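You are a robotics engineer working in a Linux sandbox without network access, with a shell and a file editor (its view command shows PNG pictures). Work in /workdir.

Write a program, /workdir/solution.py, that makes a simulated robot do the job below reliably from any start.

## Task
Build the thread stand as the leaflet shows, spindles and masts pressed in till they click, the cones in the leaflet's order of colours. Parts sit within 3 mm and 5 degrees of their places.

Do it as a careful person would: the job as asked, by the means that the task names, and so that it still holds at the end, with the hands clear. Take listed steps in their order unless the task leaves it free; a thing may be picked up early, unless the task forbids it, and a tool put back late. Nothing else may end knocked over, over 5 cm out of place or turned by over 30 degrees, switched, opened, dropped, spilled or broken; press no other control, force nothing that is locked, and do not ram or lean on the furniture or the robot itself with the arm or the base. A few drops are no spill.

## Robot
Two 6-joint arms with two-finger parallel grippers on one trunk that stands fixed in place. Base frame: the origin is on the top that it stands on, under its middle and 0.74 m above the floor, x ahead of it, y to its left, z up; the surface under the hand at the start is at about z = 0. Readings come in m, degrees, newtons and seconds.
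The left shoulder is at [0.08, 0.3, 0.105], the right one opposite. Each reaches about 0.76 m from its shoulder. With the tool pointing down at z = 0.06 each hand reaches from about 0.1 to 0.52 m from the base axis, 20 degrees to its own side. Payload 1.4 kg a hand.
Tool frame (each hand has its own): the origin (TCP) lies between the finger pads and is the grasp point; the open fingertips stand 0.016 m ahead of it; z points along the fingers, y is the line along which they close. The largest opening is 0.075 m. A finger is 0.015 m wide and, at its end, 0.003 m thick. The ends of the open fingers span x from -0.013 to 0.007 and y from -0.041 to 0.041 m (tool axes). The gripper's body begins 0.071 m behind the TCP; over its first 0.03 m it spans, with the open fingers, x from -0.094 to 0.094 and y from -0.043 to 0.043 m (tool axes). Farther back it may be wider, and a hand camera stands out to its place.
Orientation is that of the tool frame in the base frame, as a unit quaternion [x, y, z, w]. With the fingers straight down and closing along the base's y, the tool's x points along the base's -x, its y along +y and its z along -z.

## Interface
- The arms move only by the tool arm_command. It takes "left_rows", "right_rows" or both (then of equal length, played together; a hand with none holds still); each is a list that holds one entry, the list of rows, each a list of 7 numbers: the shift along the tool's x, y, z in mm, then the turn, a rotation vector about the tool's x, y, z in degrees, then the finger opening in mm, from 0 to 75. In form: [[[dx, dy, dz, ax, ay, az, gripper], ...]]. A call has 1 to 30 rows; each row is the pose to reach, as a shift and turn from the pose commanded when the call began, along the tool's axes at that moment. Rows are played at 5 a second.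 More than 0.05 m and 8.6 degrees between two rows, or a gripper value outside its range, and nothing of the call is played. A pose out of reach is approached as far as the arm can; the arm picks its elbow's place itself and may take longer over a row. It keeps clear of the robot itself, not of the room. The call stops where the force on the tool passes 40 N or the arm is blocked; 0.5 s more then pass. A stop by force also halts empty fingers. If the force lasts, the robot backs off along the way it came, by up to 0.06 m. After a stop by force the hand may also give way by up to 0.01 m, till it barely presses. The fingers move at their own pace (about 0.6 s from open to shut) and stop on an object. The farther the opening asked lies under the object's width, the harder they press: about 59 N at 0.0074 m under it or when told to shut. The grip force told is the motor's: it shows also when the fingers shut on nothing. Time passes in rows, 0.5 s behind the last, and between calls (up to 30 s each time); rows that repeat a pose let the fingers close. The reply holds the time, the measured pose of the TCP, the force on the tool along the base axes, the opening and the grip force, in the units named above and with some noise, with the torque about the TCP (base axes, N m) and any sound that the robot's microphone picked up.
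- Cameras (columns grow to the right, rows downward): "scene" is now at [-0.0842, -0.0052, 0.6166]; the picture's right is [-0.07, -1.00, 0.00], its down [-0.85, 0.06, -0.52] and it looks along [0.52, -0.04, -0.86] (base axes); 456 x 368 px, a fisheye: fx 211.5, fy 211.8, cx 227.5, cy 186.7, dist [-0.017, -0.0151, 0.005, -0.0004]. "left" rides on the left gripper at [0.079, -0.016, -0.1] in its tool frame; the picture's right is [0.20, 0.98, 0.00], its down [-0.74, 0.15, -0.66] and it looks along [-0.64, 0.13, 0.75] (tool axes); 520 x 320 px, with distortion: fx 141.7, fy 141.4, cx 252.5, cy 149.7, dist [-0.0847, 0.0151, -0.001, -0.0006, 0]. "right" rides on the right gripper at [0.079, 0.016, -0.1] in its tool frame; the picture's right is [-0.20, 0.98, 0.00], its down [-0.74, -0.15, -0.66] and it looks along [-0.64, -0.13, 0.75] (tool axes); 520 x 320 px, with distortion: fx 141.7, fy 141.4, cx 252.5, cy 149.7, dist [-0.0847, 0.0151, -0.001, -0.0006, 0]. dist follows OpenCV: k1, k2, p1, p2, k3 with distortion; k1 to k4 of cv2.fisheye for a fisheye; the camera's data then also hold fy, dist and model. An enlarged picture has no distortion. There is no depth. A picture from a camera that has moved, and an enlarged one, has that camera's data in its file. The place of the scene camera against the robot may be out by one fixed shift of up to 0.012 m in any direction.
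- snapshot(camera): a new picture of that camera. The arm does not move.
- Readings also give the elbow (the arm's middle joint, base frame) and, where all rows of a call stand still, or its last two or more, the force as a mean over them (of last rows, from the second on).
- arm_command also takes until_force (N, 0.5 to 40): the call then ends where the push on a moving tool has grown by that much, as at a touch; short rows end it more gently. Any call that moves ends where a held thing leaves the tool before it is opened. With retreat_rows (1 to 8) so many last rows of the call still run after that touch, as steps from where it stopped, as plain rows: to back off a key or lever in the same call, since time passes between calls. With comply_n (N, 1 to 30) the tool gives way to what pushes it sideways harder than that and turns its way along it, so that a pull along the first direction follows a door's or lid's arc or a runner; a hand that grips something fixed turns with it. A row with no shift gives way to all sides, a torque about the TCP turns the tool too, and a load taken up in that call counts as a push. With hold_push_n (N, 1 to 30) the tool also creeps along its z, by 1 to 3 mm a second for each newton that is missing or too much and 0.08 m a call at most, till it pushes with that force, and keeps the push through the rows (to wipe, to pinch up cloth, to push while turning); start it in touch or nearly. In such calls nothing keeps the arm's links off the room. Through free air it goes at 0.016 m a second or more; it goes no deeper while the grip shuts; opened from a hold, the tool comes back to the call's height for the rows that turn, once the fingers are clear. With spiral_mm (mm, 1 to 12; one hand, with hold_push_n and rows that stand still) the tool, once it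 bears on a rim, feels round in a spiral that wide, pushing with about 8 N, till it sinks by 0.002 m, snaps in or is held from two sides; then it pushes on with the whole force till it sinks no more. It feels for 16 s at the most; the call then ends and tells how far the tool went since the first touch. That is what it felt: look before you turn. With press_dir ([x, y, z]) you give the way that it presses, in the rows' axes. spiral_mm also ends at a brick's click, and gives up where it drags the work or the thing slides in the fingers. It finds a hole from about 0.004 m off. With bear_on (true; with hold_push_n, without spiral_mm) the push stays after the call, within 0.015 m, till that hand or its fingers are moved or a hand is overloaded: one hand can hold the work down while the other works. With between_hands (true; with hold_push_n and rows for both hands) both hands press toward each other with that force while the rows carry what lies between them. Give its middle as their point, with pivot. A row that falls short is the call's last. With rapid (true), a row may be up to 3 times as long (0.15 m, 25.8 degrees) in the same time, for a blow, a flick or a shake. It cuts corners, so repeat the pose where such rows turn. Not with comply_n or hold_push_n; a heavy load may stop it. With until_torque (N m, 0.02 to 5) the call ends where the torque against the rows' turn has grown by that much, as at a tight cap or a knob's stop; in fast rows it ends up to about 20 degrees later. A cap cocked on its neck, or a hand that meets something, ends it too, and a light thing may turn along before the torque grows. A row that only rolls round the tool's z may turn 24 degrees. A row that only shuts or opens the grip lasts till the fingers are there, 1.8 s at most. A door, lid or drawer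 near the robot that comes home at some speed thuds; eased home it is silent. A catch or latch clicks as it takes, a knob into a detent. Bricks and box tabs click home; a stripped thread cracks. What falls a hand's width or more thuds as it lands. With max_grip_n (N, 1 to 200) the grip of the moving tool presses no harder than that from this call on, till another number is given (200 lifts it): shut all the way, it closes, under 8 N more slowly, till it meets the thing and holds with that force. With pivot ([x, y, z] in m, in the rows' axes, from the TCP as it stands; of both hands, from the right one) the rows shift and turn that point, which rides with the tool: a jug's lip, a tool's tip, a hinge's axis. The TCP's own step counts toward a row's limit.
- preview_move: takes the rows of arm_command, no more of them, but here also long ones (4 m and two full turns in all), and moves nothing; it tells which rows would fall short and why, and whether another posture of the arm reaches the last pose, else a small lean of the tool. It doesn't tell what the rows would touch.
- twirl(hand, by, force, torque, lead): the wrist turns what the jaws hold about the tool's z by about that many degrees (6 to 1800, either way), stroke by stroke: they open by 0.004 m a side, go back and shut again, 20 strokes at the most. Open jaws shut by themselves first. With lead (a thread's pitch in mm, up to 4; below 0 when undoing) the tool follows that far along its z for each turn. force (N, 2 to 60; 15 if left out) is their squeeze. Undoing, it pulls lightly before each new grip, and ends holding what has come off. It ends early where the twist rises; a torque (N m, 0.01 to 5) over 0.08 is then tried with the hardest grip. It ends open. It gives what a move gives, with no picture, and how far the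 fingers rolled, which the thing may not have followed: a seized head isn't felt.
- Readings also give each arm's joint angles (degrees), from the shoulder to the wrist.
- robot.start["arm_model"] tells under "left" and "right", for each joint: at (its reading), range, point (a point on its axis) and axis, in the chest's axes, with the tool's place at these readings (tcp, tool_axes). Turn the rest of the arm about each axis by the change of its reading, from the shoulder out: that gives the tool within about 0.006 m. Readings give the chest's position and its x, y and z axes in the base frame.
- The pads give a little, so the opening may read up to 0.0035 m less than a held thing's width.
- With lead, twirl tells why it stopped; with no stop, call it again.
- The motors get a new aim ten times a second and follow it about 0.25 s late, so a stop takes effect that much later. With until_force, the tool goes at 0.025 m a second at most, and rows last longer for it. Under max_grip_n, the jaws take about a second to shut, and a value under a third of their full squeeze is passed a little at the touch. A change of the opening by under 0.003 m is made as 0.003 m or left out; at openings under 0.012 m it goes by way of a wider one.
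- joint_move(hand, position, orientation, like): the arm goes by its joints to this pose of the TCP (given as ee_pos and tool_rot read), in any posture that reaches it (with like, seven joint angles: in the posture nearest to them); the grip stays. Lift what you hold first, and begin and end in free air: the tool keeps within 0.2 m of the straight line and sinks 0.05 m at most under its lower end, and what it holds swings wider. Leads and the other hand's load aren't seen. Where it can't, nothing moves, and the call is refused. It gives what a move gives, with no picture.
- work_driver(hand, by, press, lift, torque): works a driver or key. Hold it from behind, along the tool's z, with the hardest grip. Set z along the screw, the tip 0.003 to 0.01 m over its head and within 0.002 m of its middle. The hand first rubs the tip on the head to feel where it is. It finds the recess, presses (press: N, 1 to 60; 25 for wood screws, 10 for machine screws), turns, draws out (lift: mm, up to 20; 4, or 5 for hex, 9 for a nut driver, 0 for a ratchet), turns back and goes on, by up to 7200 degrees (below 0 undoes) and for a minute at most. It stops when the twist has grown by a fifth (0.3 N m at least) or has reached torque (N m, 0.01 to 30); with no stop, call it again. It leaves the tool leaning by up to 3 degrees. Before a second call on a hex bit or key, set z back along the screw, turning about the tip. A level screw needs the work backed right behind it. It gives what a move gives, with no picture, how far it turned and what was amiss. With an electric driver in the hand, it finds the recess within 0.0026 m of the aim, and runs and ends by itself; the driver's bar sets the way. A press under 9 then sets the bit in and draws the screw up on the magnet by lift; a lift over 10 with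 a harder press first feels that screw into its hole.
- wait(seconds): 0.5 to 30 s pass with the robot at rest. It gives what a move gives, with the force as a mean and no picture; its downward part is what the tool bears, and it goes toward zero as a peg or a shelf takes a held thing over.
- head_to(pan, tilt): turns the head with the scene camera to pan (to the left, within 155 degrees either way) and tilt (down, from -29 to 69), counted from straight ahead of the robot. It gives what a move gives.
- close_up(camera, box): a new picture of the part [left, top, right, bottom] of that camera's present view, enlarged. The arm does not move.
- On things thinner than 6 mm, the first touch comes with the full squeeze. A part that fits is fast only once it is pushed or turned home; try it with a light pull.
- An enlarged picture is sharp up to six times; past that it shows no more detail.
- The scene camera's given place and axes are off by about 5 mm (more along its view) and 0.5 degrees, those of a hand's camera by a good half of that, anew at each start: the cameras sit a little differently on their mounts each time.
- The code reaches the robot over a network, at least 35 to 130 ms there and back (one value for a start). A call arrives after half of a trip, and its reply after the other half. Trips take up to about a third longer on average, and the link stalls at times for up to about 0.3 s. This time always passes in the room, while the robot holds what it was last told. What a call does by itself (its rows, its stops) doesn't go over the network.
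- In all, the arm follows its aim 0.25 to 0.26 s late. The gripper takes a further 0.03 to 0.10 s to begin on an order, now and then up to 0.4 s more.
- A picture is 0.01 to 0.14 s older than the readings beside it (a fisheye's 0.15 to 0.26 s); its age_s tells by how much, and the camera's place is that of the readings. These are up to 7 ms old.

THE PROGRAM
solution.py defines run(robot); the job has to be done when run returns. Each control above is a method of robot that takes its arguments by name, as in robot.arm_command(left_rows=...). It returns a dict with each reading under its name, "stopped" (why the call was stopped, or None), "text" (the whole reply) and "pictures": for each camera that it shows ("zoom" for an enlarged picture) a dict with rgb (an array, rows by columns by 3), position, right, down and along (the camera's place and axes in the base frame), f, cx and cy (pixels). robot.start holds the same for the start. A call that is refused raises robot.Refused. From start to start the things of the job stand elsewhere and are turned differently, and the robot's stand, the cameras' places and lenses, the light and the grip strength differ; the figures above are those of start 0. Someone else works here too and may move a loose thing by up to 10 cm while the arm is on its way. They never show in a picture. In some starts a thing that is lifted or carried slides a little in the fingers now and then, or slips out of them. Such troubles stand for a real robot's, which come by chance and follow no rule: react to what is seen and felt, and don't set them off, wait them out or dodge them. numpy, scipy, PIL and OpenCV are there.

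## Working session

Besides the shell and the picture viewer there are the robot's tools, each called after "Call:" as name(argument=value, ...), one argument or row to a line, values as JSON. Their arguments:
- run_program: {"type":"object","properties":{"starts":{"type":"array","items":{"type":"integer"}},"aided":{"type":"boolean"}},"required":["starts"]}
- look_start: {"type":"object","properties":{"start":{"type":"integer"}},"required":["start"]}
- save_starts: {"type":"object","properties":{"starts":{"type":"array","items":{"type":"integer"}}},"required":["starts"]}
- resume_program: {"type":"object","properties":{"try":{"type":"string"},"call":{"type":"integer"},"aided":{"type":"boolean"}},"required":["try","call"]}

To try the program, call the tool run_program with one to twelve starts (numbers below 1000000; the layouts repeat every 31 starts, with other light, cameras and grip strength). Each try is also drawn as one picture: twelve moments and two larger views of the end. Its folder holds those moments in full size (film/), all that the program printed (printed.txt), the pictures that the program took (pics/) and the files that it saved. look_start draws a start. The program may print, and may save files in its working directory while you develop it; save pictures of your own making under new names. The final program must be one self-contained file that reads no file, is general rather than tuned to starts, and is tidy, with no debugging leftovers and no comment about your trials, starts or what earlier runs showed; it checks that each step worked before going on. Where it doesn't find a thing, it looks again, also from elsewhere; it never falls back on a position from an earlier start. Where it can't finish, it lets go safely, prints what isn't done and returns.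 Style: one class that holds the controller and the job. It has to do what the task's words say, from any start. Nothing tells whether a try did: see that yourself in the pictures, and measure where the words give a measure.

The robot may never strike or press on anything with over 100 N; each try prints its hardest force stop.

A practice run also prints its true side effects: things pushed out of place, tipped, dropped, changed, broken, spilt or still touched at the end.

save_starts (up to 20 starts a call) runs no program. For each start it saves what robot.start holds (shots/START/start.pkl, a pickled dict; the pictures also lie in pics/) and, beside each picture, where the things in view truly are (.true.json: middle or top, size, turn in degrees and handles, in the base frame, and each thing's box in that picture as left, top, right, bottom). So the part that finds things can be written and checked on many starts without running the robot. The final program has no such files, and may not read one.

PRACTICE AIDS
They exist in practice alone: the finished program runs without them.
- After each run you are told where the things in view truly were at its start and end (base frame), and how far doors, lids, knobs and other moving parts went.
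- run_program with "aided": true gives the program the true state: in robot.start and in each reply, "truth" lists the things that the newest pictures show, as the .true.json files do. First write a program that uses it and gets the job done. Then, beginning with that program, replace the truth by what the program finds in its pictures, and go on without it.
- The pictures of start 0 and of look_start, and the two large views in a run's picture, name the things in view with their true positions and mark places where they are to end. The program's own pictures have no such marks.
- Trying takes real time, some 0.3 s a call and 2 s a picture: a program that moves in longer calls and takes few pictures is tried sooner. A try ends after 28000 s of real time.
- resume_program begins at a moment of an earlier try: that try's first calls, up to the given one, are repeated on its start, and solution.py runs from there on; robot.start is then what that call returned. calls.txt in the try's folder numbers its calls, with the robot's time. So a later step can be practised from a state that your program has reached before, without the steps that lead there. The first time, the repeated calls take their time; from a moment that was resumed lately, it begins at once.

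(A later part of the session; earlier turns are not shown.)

View /workdir/view/a.png

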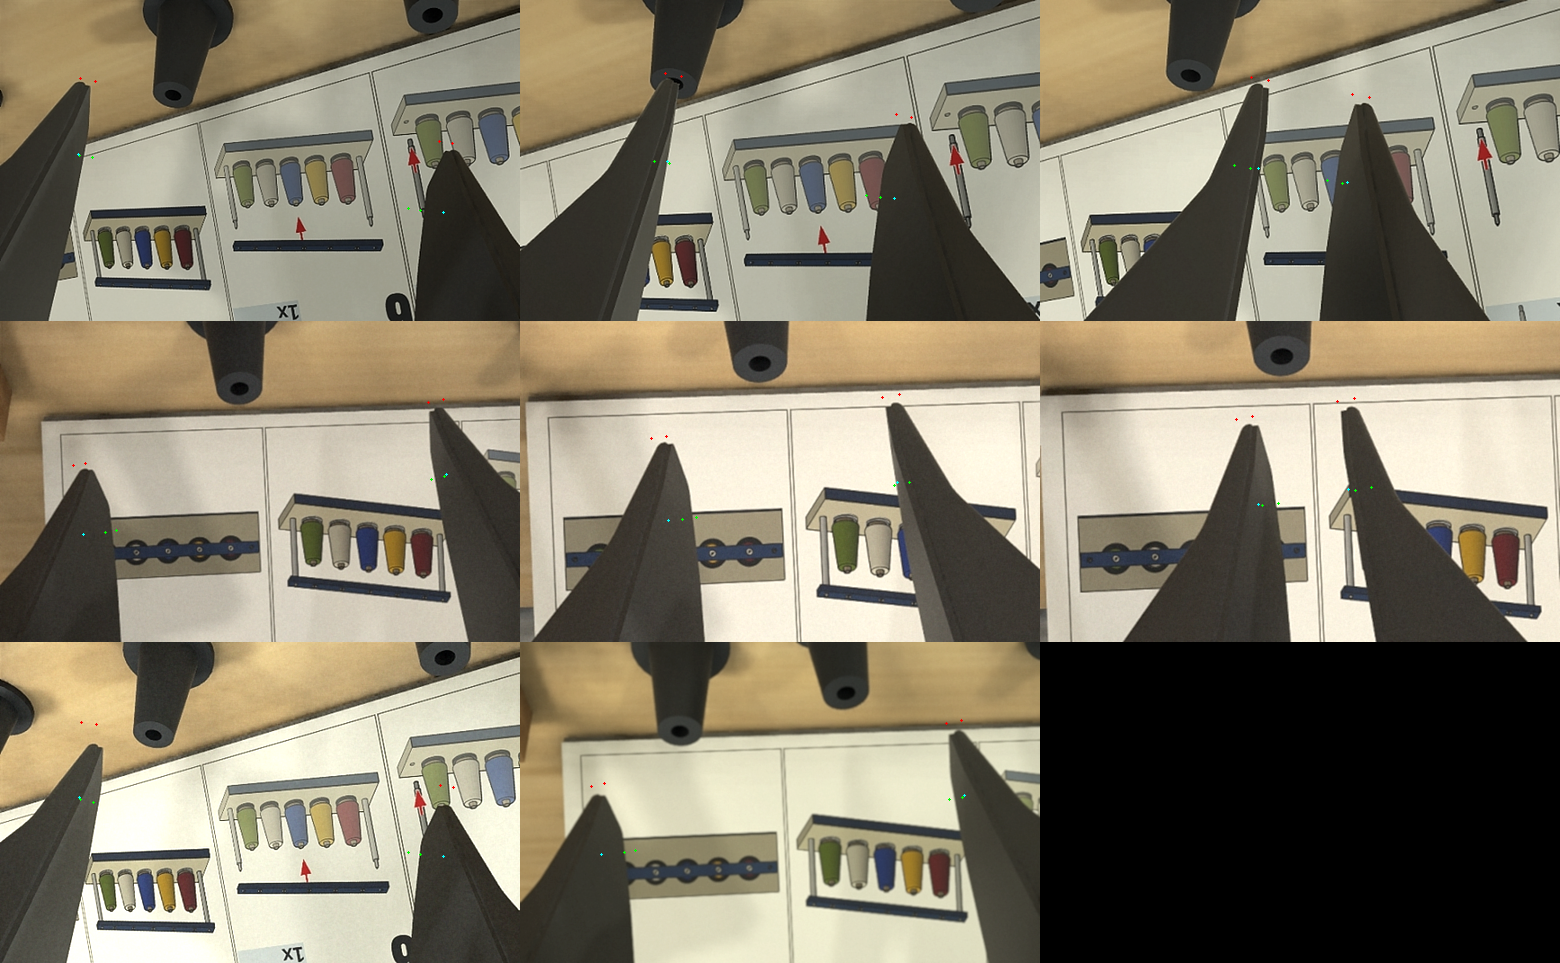

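```bash
cd /workdir && ls -la . src runs && cat src/10_kin.py src/20_view.py
```

```text
.:
total 139360
drwxr-xr-x  8 agent agent      4096 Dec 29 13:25 .
drwxr-xr-x 22 root  root       4096 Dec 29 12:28 ..
-rw-r--r--  1 agent agent 142569645 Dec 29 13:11 cal.pkl
-rw-r--r--  1 agent agent       666 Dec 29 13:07 dev.py
-rw-r--r--  1 agent agent      5051 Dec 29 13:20 exp.py
-rw-r--r--  1 agent agent      2409 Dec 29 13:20 main.py
-rw-r--r--  1 agent agent       802 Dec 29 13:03 mont.py
drwxr-xr-x  2 agent agent      4096 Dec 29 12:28 pics
drwxr-xr-x 11 agent agent      4096 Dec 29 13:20 runs
drwxr-xr-x 21 agent agent      4096 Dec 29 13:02 shots
-rw-r--r--  1 agent agent     31192 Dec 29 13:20 solution.py
drwxr-xr-x  2 agent agent      4096 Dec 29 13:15 src
drwxr-xr-x  3 agent agent      4096 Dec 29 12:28 start0
-rw-r--r--  1 agent agent       944 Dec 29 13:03 t.py
-rw-r--r--  1 agent agent       187 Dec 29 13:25 t10.py
-rw-r--r--  1 agent agent      1216 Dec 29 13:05 t2.py
-rw-r--r--  1 agent agent       793 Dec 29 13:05 t3.py
-rw-r--r--  1 agent agent       677 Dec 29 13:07 t4.py
-rw-r--r--  1 agent agent       668 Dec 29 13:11 t5.py
-rw-r--r--  1 agent agent      2745 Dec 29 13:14 t6.py
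-rw-r--r--  1 agent agent       695 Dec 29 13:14 t7.py
-rw-r--r--  1 agent agent       983 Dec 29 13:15 t8.py
-rw-r--r--  1 agent agent      1659 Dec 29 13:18 t9.py
drwxr-xr-x  2 agent agent      4096 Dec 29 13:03 view

runs:
total 44
drwxr-xr-x 11 agent agent 4096 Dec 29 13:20 .
drwxr-xr-x  8 agent agent 4096 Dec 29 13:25 ..
drwxr-xr-x  4 agent agent 4096 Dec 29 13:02 002_start0
drwxr-xr-x  4 agent agent 4096 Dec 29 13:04 003_start10
drwxr-xr-x  4 agent agent 4096 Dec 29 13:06 004_start10
drwxr-xr-x  4 agent agent 4096 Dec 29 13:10 005_start10
drwxr-xr-x  4 agent agent 4096 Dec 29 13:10 005_start18
drwxr-xr-x  4 agent agent 4096 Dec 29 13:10 005_start7
drwxr-xr-x  4 agent agent 4096 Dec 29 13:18 006_start10
drwxr-xr-x  4 agent agent 4096 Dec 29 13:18 006_start7
drwxr-xr-x  4 agent agent 4096 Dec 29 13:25 007_start10

src:
total 40
drwxr-xr-x 2 agent agent 4096 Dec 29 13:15 .
drwxr-xr-x 8 agent agent 4096 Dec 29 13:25 ..
-rw-r--r-- 1 agent agent 4730 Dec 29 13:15 10_kin.py
-rw-r--r-- 1 agent agent 3512 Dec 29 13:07 20_view.py
-rw-r--r-- 1 agent agent 8627 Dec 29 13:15 30_base.py
-rw-r--r-- 1 agent agent 6863 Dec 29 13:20 35_arm.py
import numpy as np
import cv2
from scipy.spatial.transform import Rotation as Rot
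from scipy.optimize import least_squares
from scipy import ndimage

UP = np.array([0.0, 0.0, 1.0])
SIDE = {'left': 1.0, 'right': -1.0}


def unit(v):
    v = np.asarray(v, float)
    return v / (np.linalg.norm(v) + 1e-12)


def cross(a, b):
    return np.array([a[1] * b[2] - a[2] * b[1], a[2] * b[0] - a[0] * b[2], a[0] * b[1] - a[1] * b[0]])


def from_rotvec(v):
    return cv2.Rodrigues(np.array(v, float))[0]


def rotvec(R):
    return cv2.Rodrigues(np.ascontiguousarray(R))[0].ravel()


def turn(axis, degrees):
    return from_rotvec(unit(axis) * np.radians(degrees))


def angle_between(a, b):
    return np.degrees(np.arccos(np.clip(unit(a) @ unit(b), -1, 1)))


def swing(a, b):
    """The smallest rotation that takes direction a to direction b."""
    return turn(cross(a, b), angle_between(a, b))


def heading(v):
    return np.degrees(np.arctan2(v[1], v[0]))


def wrap(degrees, period=360.0):
    return (degrees + period / 2) % period - period / 2


def pose(p, R=None):
    T = np.eye(4)
    T[:3, 3] = p
    if R is not None:
        T[:3, :3] = R
    return T


def inverse(T):
    return pose(-T[:3, :3].T @ T[:3, 3], T[:3, :3].T)


def apply(T, p):
    return np.asarray(p, float) @ T[:3, :3].T + T[:3, 3]


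def shifted(T, d):
    return pose(T[:3, 3] + d, T[:3, :3])


def nudged(T, x):
    """The pose shifted by x[:3] and turned about its own origin by the rotation vector x[3:]."""
    return pose(T[:3, 3] + x[:3], from_rotvec(x[3:]) @ T[:3, :3])


def difference(A, B):
    """What `nudged` needs to take pose B to pose A."""
    return np.r_[A[:3, 3] - B[:3, 3], rotvec(A[:3, :3] @ B[:3, :3].T)]


def blend(A, B, t):
    R = A[:3, :3] @ from_rotvec(t * rotvec(A[:3, :3].T @ B[:3, :3]))
    return pose((1 - t) * A[:3, 3] + t * B[:3, 3], R)


def gap(A, B):
    """Distance (m) and angle (degrees) between two poses."""
    return (np.linalg.norm(A[:3, 3] - B[:3, 3]),
            np.degrees(np.linalg.norm(rotvec(A[:3, :3].T @ B[:3, :3]))))


def tool_axes(yaw, tilt):
    """Fingers lean `tilt` degrees from straight down toward the heading `yaw`; they close level."""
    return turn(UP, yaw) @ turn([0, 1, 0], -tilt) @ np.diag([-1.0, 1.0, -1.0])


# ---------------------------------------------------------------- arm geometry

UPPER_ARM, FOREARM, FOREARM_BEND = 0.264, float(np.hypot(0.245, 0.06)), float(np.arctan2(0.06, 0.245))
WRIST_LINK, WRIST_TO_TCP = 0.074, np.array([0.044, 0.0, 0.1663])
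JOINT_LOW = np.array([-148.0, -88.0, 2.0, -88.0, -88.0, -118.0])
JOINT_HIGH = np.array([148.0, 118.0, 175.0, 88.0, 88.0, 118.0])


def arm_foot(hand):
    return np.array([0.06, 0.3 * SIDE[hand], 0.105])


def joints_for(hand, T, clamp=False):
    """Joint angles (degrees: base, shoulder, elbow, pitch, yaw, roll) for a tool pose, or None."""
    R = T[:3, :3]
    w = T[:3, 3] - R @ WRIST_TO_TCP - arm_foot(hand)
    base = np.arctan2(w[1], w[0])
    c, s = np.cos(base), np.sin(base)
    L = np.array([[c, s, 0], [-s, c, 0], [0, 0, 1]]) @ R
    yaw = np.arcsin(np.clip(L[1, 2], -1, 1))
    pitch = np.arctan2(L[0, 2], L[2, 2]) % (2 * np.pi)
    x0 = np.array([np.cos(pitch), 0, -np.sin(pitch)])
    roll = np.arctan2(-L[:, 1] @ x0, L[:, 0] @ x0)
    r = np.hypot(w[0], w[1]) - 0.02 - WRIST_LINK * np.sin(pitch)
    z = w[2] - WRIST_LINK * np.cos(pitch)
    k = (r * r + z * z - UPPER_ARM ** 2 - FOREARM ** 2) / (2 * UPPER_ARM * FOREARM)
    if abs(k) >= 1 and not clamp:
        return None
    bend = np.arccos(np.clip(k, -1, 1))
    shoulder = np.arctan2(r, z) - np.arctan2(FOREARM * np.sin(bend), UPPER_ARM + FOREARM * np.cos(bend))
    elbow = bend + FOREARM_BEND
    return np.degrees([base, shoulder, elbow, pitch - shoulder - elbow, yaw, roll])


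def arm_chain(hand, q):
    """Tool pose, and a point on and the direction of each joint's axis."""
    R = turn(UP, q[0])
    points, axes = [arm_foot(hand)], [UP]
    p = points[0] + R @ [0.02, 0, 0]
    for angle, link in ((q[1], [0, 0, UPPER_ARM]), (q[2], [-0.06, 0, 0.245]), (q[3], [0, 0, WRIST_LINK])):
        points.append(p)
        axes.append(R[:, 1])
        R = R @ turn([0, 1, 0], angle)
        p = p + R @ link
    points += [p, p]
    axes.append(-R[:, 0])
    R = R @ turn([-1, 0, 0], q[4])
    axes.append(R[:, 2])
    R = R @ turn(UP, q[5])
    return pose(p + R @ WRIST_TO_TCP, R), np.array(points), np.array(axes)


def reach_margin(hand, T):
    """Degrees that the nearest joint has left at this pose; below 0 when out of reach."""
    q = joints_for(hand, T)
    if q is None:
        return -90.0
    stretch = (q[2] - np.degrees(FOREARM_BEND) - 12.0) / 2
    return float(min((q - JOINT_LOW).min(), (JOINT_HIGH - q).min(), stretch))


# ---------------------------------------------------------------- pictures

class View:
    """A picture with its camera. The pose T has the picture's right, down and along as its axes."""

    def __init__(self, data, T=None):
        self.data = data
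        self.rgb = np.ascontiguousarray(data['rgb'][..., :3])
        self.h, self.w = self.rgb.shape[:2]
        self.T = camera_pose(data) if T is None else T
        self.f = np.array([data['f'], data.get('fy', data['f'])], float)
        self.c = np.array([data['cx'], data['cy']], float)
        self.dist = None if data.get('dist') is None else np.asarray(data['dist'], float)
        self.fisheye = data.get('model') == 'fisheye'

    @property
    def eye(self):
        return self.T[:3, 3]

    def moved(self, T):
        return View(self.data, T)

    def project(self, P):
        q = (np.asarray(P, float) - self.eye) @ self.T[:3, :3]
        z = np.maximum(q[..., 2:], 1e-4)
        n = q[..., :2] / z
        if self.dist is not None:
            r2 = (n * n).sum(-1, keepdims=True)
            k = self.dist
            if self.fisheye:
                r = np.sqrt(r2) + 1e-12
                t = np.arctan(r)
                n = n / r * t * (1 + k[0] * t ** 2 + k[1] * t ** 4 + k[2] * t ** 6 + k[3] * t ** 8)
            else:
                x, y = n[..., :1], n[..., 1:]
                skew = np.concatenate([2 * k[2] * x * y + k[3] * (r2 + 2 * x * x),
                                       k[2] * (r2 + 2 * y * y) + 2 * k[3] * x * y], -1)
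                n = n * (1 + k[0] * r2 + k[1] * r2 ** 2 + k[4] * r2 ** 3) + skew
        return n * self.f + self.c

    def rays(self, uv):
        uv = np.asarray(uv, float)
        n = (uv - self.c) / self.f
        if self.dist is not None:
            flat, K = n.reshape(-1, 1, 2), np.eye(3)
            if self.fisheye:
                n = cv2.fisheye.undistortPoints(flat, K, self.dist)
            else:
                n = cv2.undistortPointsIter(flat, K, self.dist, None, None, (cv2.TERM_CRITERIA_COUNT, 30, 0))
            n = n.reshape(uv.shape)
        d = np.concatenate([n, np.ones_like(n[..., :1])], -1) @ self.T[:3, :3].T
        return d / np.linalg.norm(d, axis=-1, keepdims=True)

    def on_plane(self, uv, point, normal=UP):
        d = self.rays(uv)
        return self.eye + d * (((np.asarray(point) - self.eye) @ normal) / (d @ normal))[..., None]

    def at_height(self, uv, z):
        return self.on_plane(uv, [0, 0, z])

    def shows(self, P, margin=2):
        uv = self.project(P)
        ahead = (np.asarray(P, float) - self.eye) @ self.T[:3, 2] > 0.01
        return ahead & (uv >= margin).all(-1) & (uv[..., 0] < self.w - 1 - margin) & (uv[..., 1] < self.h - 1 - margin)

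    def pixel_size(self, P):
        """Metres that one pixel spans at this point."""
        return float((np.asarray(P) - self.eye) @ self.T[:3, 2] / self.f[0])

    def sample(self, P, image=None):
        """Colours at a grid of points in the room."""
        return sample(self.rgb if image is None else image, self.project(P))


def camera_pose(data):
    u, _, vt = np.linalg.svd(np.array([data['right'], data['down'], data['along']], float).T)
    return pose(data['position'], u @ vt)


def sample(image, uv):
    uv = np.asarray(uv, np.float32)
    flat = uv.reshape(-1, uv.shape[-2] if uv.ndim > 1 else 1, 2)
    out = cv2.remap(image.astype(np.float32), flat, None, cv2.INTER_LINEAR, borderMode=cv2.BORDER_REPLICATE)
    return out.reshape(uv.shape[:-1] + image.shape[2:])
```

```bash
cd /workdir && cat src/30_base.py src/35_arm.py
```

```text
# ---------------------------------------------------------------- the stand's base
# Its frame: origin at the middle hole on the top face, x away from the numbers, y toward number 1.

MAT_Z, BASE_Z = 0.006, 0.030
BASE_FRONT, BASE_BACK, BASE_HALF = -0.063, 0.047, 0.170
SPINDLE_HOLES = np.array([[0.0, 0.058 * k, 0.0] for k in (2, 1, 0, -1, -2)])
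MAST_HOLES = np.array([[0.0, 0.155, 0.0], [0.0, -0.155, 0.0]])
NUMBERS = np.array([[-0.0417, 0.1158, 0], [-0.0412, 0.0580, 0], [-0.0410, -0.0006, 0],
                    [-0.0407, -0.0585, 0], [-0.0405, -0.1160, 0]])
BASE_MARKS = np.vstack([SPINDLE_HOLES, MAST_HOLES, NUMBERS])
IS_NUMBER = np.arange(12) >= 7
BASE_CORNERS = np.array([[x, y, 0.0] for x in (BASE_FRONT, BASE_BACK) for y in (-BASE_HALF, BASE_HALF)])


def grid(xs, ys, z=0.0):
    return np.stack(np.broadcast_arrays(np.asarray(xs)[:, None], np.asarray(ys)[None, :], z), -1).astype(float)


def disc(radius):
    n = 2 * max(1, int(round(radius))) + 1
    return cv2.getStructuringElement(cv2.MORPH_ELLIPSE, (n, n))


def pale_ratio(rgb):
    return (rgb[..., 2] + 2.0) / (rgb[..., 0] + 2.0)


def dark_marks(view, frame, reach, step):
    """Holes and numbers on a pale face in the plane of `frame`: rows of x, y, is it a number."""
    xs = np.arange(BASE_FRONT - reach, BASE_BACK + reach, step)
    ys = np.arange(-BASE_HALF - reach, BASE_HALF + reach, step)
    P = apply(frame, grid(xs, ys))
    rgb, shown = view.sample(P), view.shows(P)
    grey = cv2.GaussianBlur(rgb[..., :2].mean(-1), (0, 0), 0.0004 / step)
    size = int(0.015 / step) | 1
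    ground = cv2.morphologyEx(grey, cv2.MORPH_CLOSE, np.ones((size, size), np.uint8))
    dark = 1 - grey / (ground + 1)
    count, labels, stats, _ = cv2.connectedComponentsWithStats((dark > 0.2).astype(np.uint8))
    marks, pad = [], int(0.004 / step)
    for k in range(1, count):
        c, r, w, h, area = stats[k]
        if not 0.004 < min(w, h) * step or max(w, h) * step > 0.032 or min(r, c) < pad:
            continue
        box = np.s_[r - pad:r + h + pad, c - pad:c + w + pad]
        body = (labels[box] == k).astype(np.uint8)
        core = cv2.dilate(body, disc(0.0015 / step)) > 0
        rim = (cv2.dilate(body, disc(0.003 / step)) > 0) & ~core
        if not shown[box][rim].all():
            continue
        low, level = np.percentile(grey[box][rim], [3, 50])
        if level < 60 or low < 0.8 * level or not 0.66 < np.median(pale_ratio(rgb[box][rim])) < 1.15:
            continue
        number = max(w, h) * step > 0.0145
        depth = 1 - grey[box] / level
        if depth[core].max() < 0.25:
            continue
        weight = np.clip(depth - 0.07, 0, 1.0 if number else 0.25) * core
        i, j = ndimage.center_of_mass(weight)
        marks.append([xs[r - pad] + i * step, ys[c - pad] + j * step, number])
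    return np.array(marks, float).reshape(-1, 3)


def match_marks(marks, reach):
    """Pairs (mark, model mark) under the likeliest shift, turn and scale of the pattern."""
    seen, model = marks[:, 0] + 1j * marks[:, 1], BASE_MARKS[:, 0] + 1j * BASE_MARKS[:, 1]
    alike = (marks[:, 2:] > 0) == IS_NUMBER
    i, j = np.nonzero(alike & (abs(seen[:, None] - model) < reach))
    if len(i) == 0:
        return []
    a, b = np.triu_indices(len(i), 1)
    apart = abs(model[j[a]] - model[j[b]]) > 0.05
    a, b = a[apart], b[apart]
    scale = (seen[i[a]] - seen[i[b]]) / (model[j[a]] - model[j[b]])
    a, scale = np.r_[a, np.arange(len(i))], np.r_[scale, np.ones(len(i))]
    near = abs(scale - 1) < min(0.04 + 3 * reach, 0.3)
    a, scale = a[near], scale[near]
    guess = seen[i[a], None] + scale[:, None] * (model - model[j[a], None])
    miss = np.where(alike, abs(seen[:, None] - guess[:, None, :]), 1.0)
    slack = min(0.002 + reach / 8, 0.007)
    score = np.clip(1 - (miss.min(1) / slack) ** 2 / 2, 0, 1).sum(1) - 0.8 * abs(guess - model).mean(1) / reach
    miss = miss[np.argmax(score)]
    return [(miss[:, m].argmin(), m) for m in range(len(model)) if miss[:, m].min() < 1.4 * slack]


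def base_edges(view, frame, reach):
    """Points on the outline of the pale top: model points, their outward normals, where they are seen."""
    eye = apply(inverse(frame), view.eye)
    along, across = np.arange(-0.162, 0.163, 0.012), np.arange(-0.055, 0.04, 0.01)
    sides = [(grid([BASE_FRONT], along)[0], [-1, 0, 0], 0)]
    if eye[0] < BASE_BACK:
        sides.append((grid([BASE_BACK], along)[0], [1, 0, 0], 2))
    sides += [(grid(across, [s * BASE_HALF])[:, 0], [0, s, 0], 2) for s in (1, -1) if s * eye[1] < BASE_HALF]
    found = []
    for points, normal, channel in sides:
        normal = np.array(normal, float)
        strip = np.linspace(-0.004, 0.004, 9)[:, None, None] * np.cross(UP, normal)
        for p in points:
            uv = view.project(apply(frame, np.array([p, p + 0.001 * normal, p + 0.001 * np.cross(UP, normal)])))
            tangent = unit(uv[2] - uv[0])
            pixel = 0.001 / max(abs((uv[1] - uv[0]) @ [-tangent[1], tangent[0]]), 1e-3)
            if pixel > 0.004:
                continue
            half = int(min(reach / pixel, 12) * 2) + 7
            offsets = np.arange(-half, half + 1) * pixel / 2
            P = apply(frame, p + strip + offsets[:, None] * normal)
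            if not view.shows(P).all():
                continue
            rgb = view.sample(P).mean(0)
            level = rgb[:, channel]
            k = 6 + int(np.argmax(level[4:-8] - level[8:-4]))
            inside, outside = level[k - 6:k - 3].mean(), level[k + 4:k + 7].mean()
            if outside > 0.85 * inside or inside < 50 or not 0.66 < pale_ratio(rgb[k - 5]) < 1.15:
                continue
            share = np.clip((level[k - 4:k + 5] - outside) / (inside - outside), 0, 1).sum()
            found.append((p, normal, p + normal * (offsets[k - 4] + (share - 0.5) * pixel / 2)))
    return found


class Sighting:
    """Features of the base seen in one picture; `view` holds the camera pose that fits them."""

    def __init__(self, view, frame, pairs, marks, edges):
        self.view, self.marks, self.edges = view, len(pairs), len(edges)
        self.which = [m for _, m in pairs]
        self.model = np.array([BASE_MARKS[m] for _, m in pairs] * 2 + [e[0] for e in edges]).reshape(-1, 3)
        seen = [[*marks[i, :2], 0] for i, _ in pairs] * 2 + [e[2] for e in edges]
        self.uv = view.project(apply(frame, np.array(seen).reshape(-1, 3)))
        normals = [[1.0, 0.0]] * len(pairs) + [[0.0, 1.0]] * len(pairs)
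        for p, normal, _ in edges:
            a, b = view.project(apply(frame, np.array([p, p + 0.001 * np.cross(UP, normal)])))
            normals.append(unit([a[1] - b[1], b[0] - a[0]]) * 0.6)
        self.normals = np.array(normals).reshape(-1, 2)

    def misses(self, camera, frame):
        """Pixels between the features and where this camera pose puts them."""
        self.view.T, kept = camera, self.view.T
        miss = ((self.view.project(apply(frame, self.model)) - self.uv) * self.normals).sum(1)
        self.view.T = kept
        return miss

    def information(self, frame):
        """How well these features fix the camera's pose (inverse covariance of a nudge)."""
        miss = self.misses(self.view.T, frame)
        J = np.array([self.misses(nudged(self.view.T, 1e-4 * e), frame) - miss for e in np.eye(6)]).T / 1e-4
        J = J[abs(miss) < 0.8] / 0.25
        return J.T @ J


def sight_base(view, frame, reach):
    """Registers the picture on the base, expected at `frame` within `reach` metres. None if it isn't seen."""
    start, sighting = view.T, None
    spread = np.array([reach / 2] * 3 + [reach * 2.5] * 3)
    for rounds_left in (2, 1, 0)[reach < 0.012:]:
        marks = dark_marks(view, frame, reach + 0.006, 0.001 if reach > 0.012 else 0.0005)
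        pairs = match_marks(marks, reach)
        edges = base_edges(view, frame, reach) if reach < 0.012 else []
        if len(pairs) < (4 if reach >= 0.012 else 1):
            return None
        sighting = Sighting(view, frame, pairs, marks, edges)
        now = difference(view.T, start)
        for scale in (3.0, 0.4):
            now = least_squares(lambda x: np.r_[sighting.misses(nudged(start, x), frame), 0.3 * x / spread],
                                now, x_scale=0.01, loss='cauchy', f_scale=scale, max_nfev=25).x
        sighting.view = view = view.moved(nudged(start, now))
        reach = 0.003 if reach < 0.012 else 0.008
    miss = abs(sighting.misses(view.T, frame))
    sighting.inliers = int((miss < 0.8).sum())
    sighting.error = float(np.median(miss))
    return sighting if sighting.inliers >= max(8, 0.5 * len(miss)) else None


# ---------------------------------------------------------------- what is known of an arm

def joint_twists(points, axes, at):
    """Columns: motion of the point `at` and turn of the tool for one radian of each joint."""
    return np.vstack([np.cross(axes, at - points).T, axes.T])


class ArmState:
    """Command, reading and calibration of one arm.

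    The readings come from the motors. A Kalman filter learns from sightings of the base how the hand
    truly lies: joint offsets, sag under gravity, play, and a local rest that fades as the arm moves on.
    """
    DEGREE = np.pi / 180
    SPREAD = np.r_[np.array([0.7, 0.7, 1.2, 2.5, 1.5, 1.5]) * DEGREE,
                   np.array([0.05, 0.3, 0.2, 0.5, 0.8, 0.1]) * DEGREE,
                   np.full(6, 0.04 * DEGREE), np.full(6, 0.012),
                   np.full(3, 0.003), np.full(3, 0.4 * DEGREE), np.full(3, 0.008), np.full(3, 0.6 * DEGREE),
                   np.full(3, 0.002), np.full(3, 0.25 * DEGREE),
                   np.full(3, 0.0007), np.full(3, 0.15 * DEGREE)]
    LOCAL = np.s_[-6:]
    PLAY = np.array([0.12, 0.05, 0.02, 0.02, 0.07, 0.05]) * DEGREE
    MIDDLE = np.array([0.0, 20.0, 80.0, 45.0, 0.0, 0.0])

    def __init__(self, hand, start):
        self.hand = hand
        self.sense = np.zeros(6)
        self.q = None
        self.x = np.zeros(len(self.SPREAD))
        self.x[12:18] = -self.PLAY
        self.P = np.diag(self.SPREAD ** 2)
        self.update(start)
        self.command = self.read.copy()
        self.lens = start['pictures'][hand]
        self.given_mount = inverse(self.read) @ camera_pose(self.lens)
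        self.mount = self.given_mount.copy()
        self.opening = 0.075
        self.lag = np.array([0.3, 0.6, 0.75, 0.45, 0.45, 0.5])

    def update(self, reply):
        hand = self.hand
        self.read = pose(reply[hand + '_ee_pos'], Rot.from_quat(reply[hand + '_tool_rot']).as_matrix())
        self.width = reply[hand + '_gripper_width']
        self.force = np.array(reply.get(hand + '_mean force', reply[hand + '_force']), float)
        q = joints_for(hand, self.read, clamp=True)
        if self.q is not None:
            step = q - self.q
            self.sense = np.clip(self.sense + np.sign(step) * np.maximum(abs(step) - 0.06, 0) / 0.15, -1, 1)
            keep = np.exp(-np.linalg.norm(step) / 25.0)
            self.x[self.LOCAL] *= keep
            self.P[self.LOCAL] *= keep
            self.P[:, self.LOCAL] *= keep
            self.P[self.LOCAL, self.LOCAL] += np.diag(self.SPREAD[self.LOCAL] ** 2 * (1 - keep ** 2))
        self.q = q

    def camera_at(self, q):
        """True pose of the hand's camera at these joint readings, and its change with each state."""
        T, points, axes = arm_chain(self.hand, q)
        masses = np.array([[0, 0, 0], (points[1] + points[2]) / 2, (points[2] + points[3]) / 2,
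                           (points[3] + points[4]) / 2, points[4], apply(T, [-0.04, 0, -0.09])])
        weights = np.array([0, 13.7, 9.8, 4.4, 3.9, 5.9])
        load = np.array([-cross(weights[j:] @ (masses[j:] - points[j]), UP) @ axes[j] for j in range(6)])
        causes = np.hstack([np.diag(v) for v in (np.ones(6), load - [0, 6, 5, 0.5, 0, 0], self.sense,
                                                 np.radians(q - self.MIDDLE))])
        T, points, axes = arm_chain(self.hand, q + np.degrees(causes @ self.x[:24]))
        camera = T @ self.given_mount
        eye, R, still = camera[:3, 3], T[:3, :3], np.zeros((3, 3))
        links = np.diff(points[1:5], axis=0)
        links /= np.linalg.norm(links, axis=1, keepdims=True)
        rest = np.hstack([np.vstack([R, still]), np.vstack([still, R]), np.vstack([np.eye(3), still]),
                          joint_twists(points[[0, 0, 0]], np.eye(3), eye), np.vstack([links.T, still]),
                          joint_twists(points[1:4], links, eye), np.eye(6)])
        return nudged(camera, rest @ self.x[24:]), np.hstack([joint_twists(points, axes, eye) @ causes, rest])

    def tool_at(self, q):
        return self.camera_at(q)[0] @ inverse(self.mount)

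    @property
    def tool(self):
        """Where the tool truly is."""
        return self.tool_at(self.q)

    def reading_for(self, T):
        """The pose that the readings show when the tool truly is at T."""
        guess = T
        for _ in range(3):
            q = joints_for(self.hand, guess, clamp=True)
            guess = T @ inverse(self.tool_at(q)) @ arm_chain(self.hand, q)[0]
        return guess

    def joints_of(self, picture):
        return joints_for(self.hand, camera_pose(picture) @ inverse(self.given_mount), clamp=True)

    def doubt(self, point):
        """About how far (m) the camera's idea of a point may be out."""
        camera, H = self.camera_at(self.q)
        d = point - camera[:3, 3]
        G = np.hstack([np.eye(3), np.cross(np.eye(3), d).T]) @ H
        return float(np.sqrt(np.trace(G @ self.P @ G.T)))

    def learn(self, q, seen, information):
        """Takes in a camera pose seen at the joint readings q."""
        noise = np.linalg.inv(information + np.diag([1e2] * 3 + [1e1] * 3)) + np.diag([1e-4] * 3 + [3e-4] * 3) ** 2
        before = self.x.copy()
        for _ in range(3):
            camera, H = self.camera_at(q)
            gain = self.P @ H.T @ np.linalg.inv(H @ self.P @ H.T + noise)
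            self.x = before + gain @ (difference(seen, camera) + H @ (self.x - before))
        self.P = self.P - gain @ H @ self.P
        self.P = (self.P + self.P.T) / 2


FINGERTIP = np.array([0.005, 0.0012, 0.016])


def fingertips(width):
    return FINGERTIP * [[1, -1, 1], [1, 1, 1]] + [[0, -width / 2, 0], [0, width / 2, 0]]


def mount_from_fingertips(view, width):
    """The camera's pose in the tool frame, from the two dark fingertips before a light ground."""
    grey = cv2.GaussianBlur(view.rgb.astype(np.float32).mean(-1), (0, 0), 1.0)
    tips, seen = fingertips(width), []
    for tip in tips:
        pixel = view.pixel_size(tip)
        at, behind = view.project(np.array([tip, tip - [0, 0, 0.012]]))
        if not view.shows(np.array([tip]))[0]:
            return None
        rows, cols = np.indices(grey.shape)
        near = np.hypot(cols - at[0], rows - at[1]) < 0.014 / pixel
        finger, ground = np.percentile(grey[near], [2, 70])
        if finger > 0.65 * ground:
            return None
        labels, _ = ndimage.label(near & (grey < (finger + ground) / 2))
        points = np.argwhere(labels == np.bincount(labels[labels > 0]).argmax())[:, ::-1]
        ahead = points @ unit(at - behind)
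        seen.append(points[ahead > ahead.max() - 0.0006 / pixel].mean(0))
    fit = least_squares(lambda d: (view.project(tips - d) - seen).ravel(), np.zeros(3), x_scale=0.001)
    if np.linalg.norm(fit.x) > 0.012 or abs(fit.fun).max() * pixel > 0.001:
        return None
    return shifted(view.T, fit.x)
```

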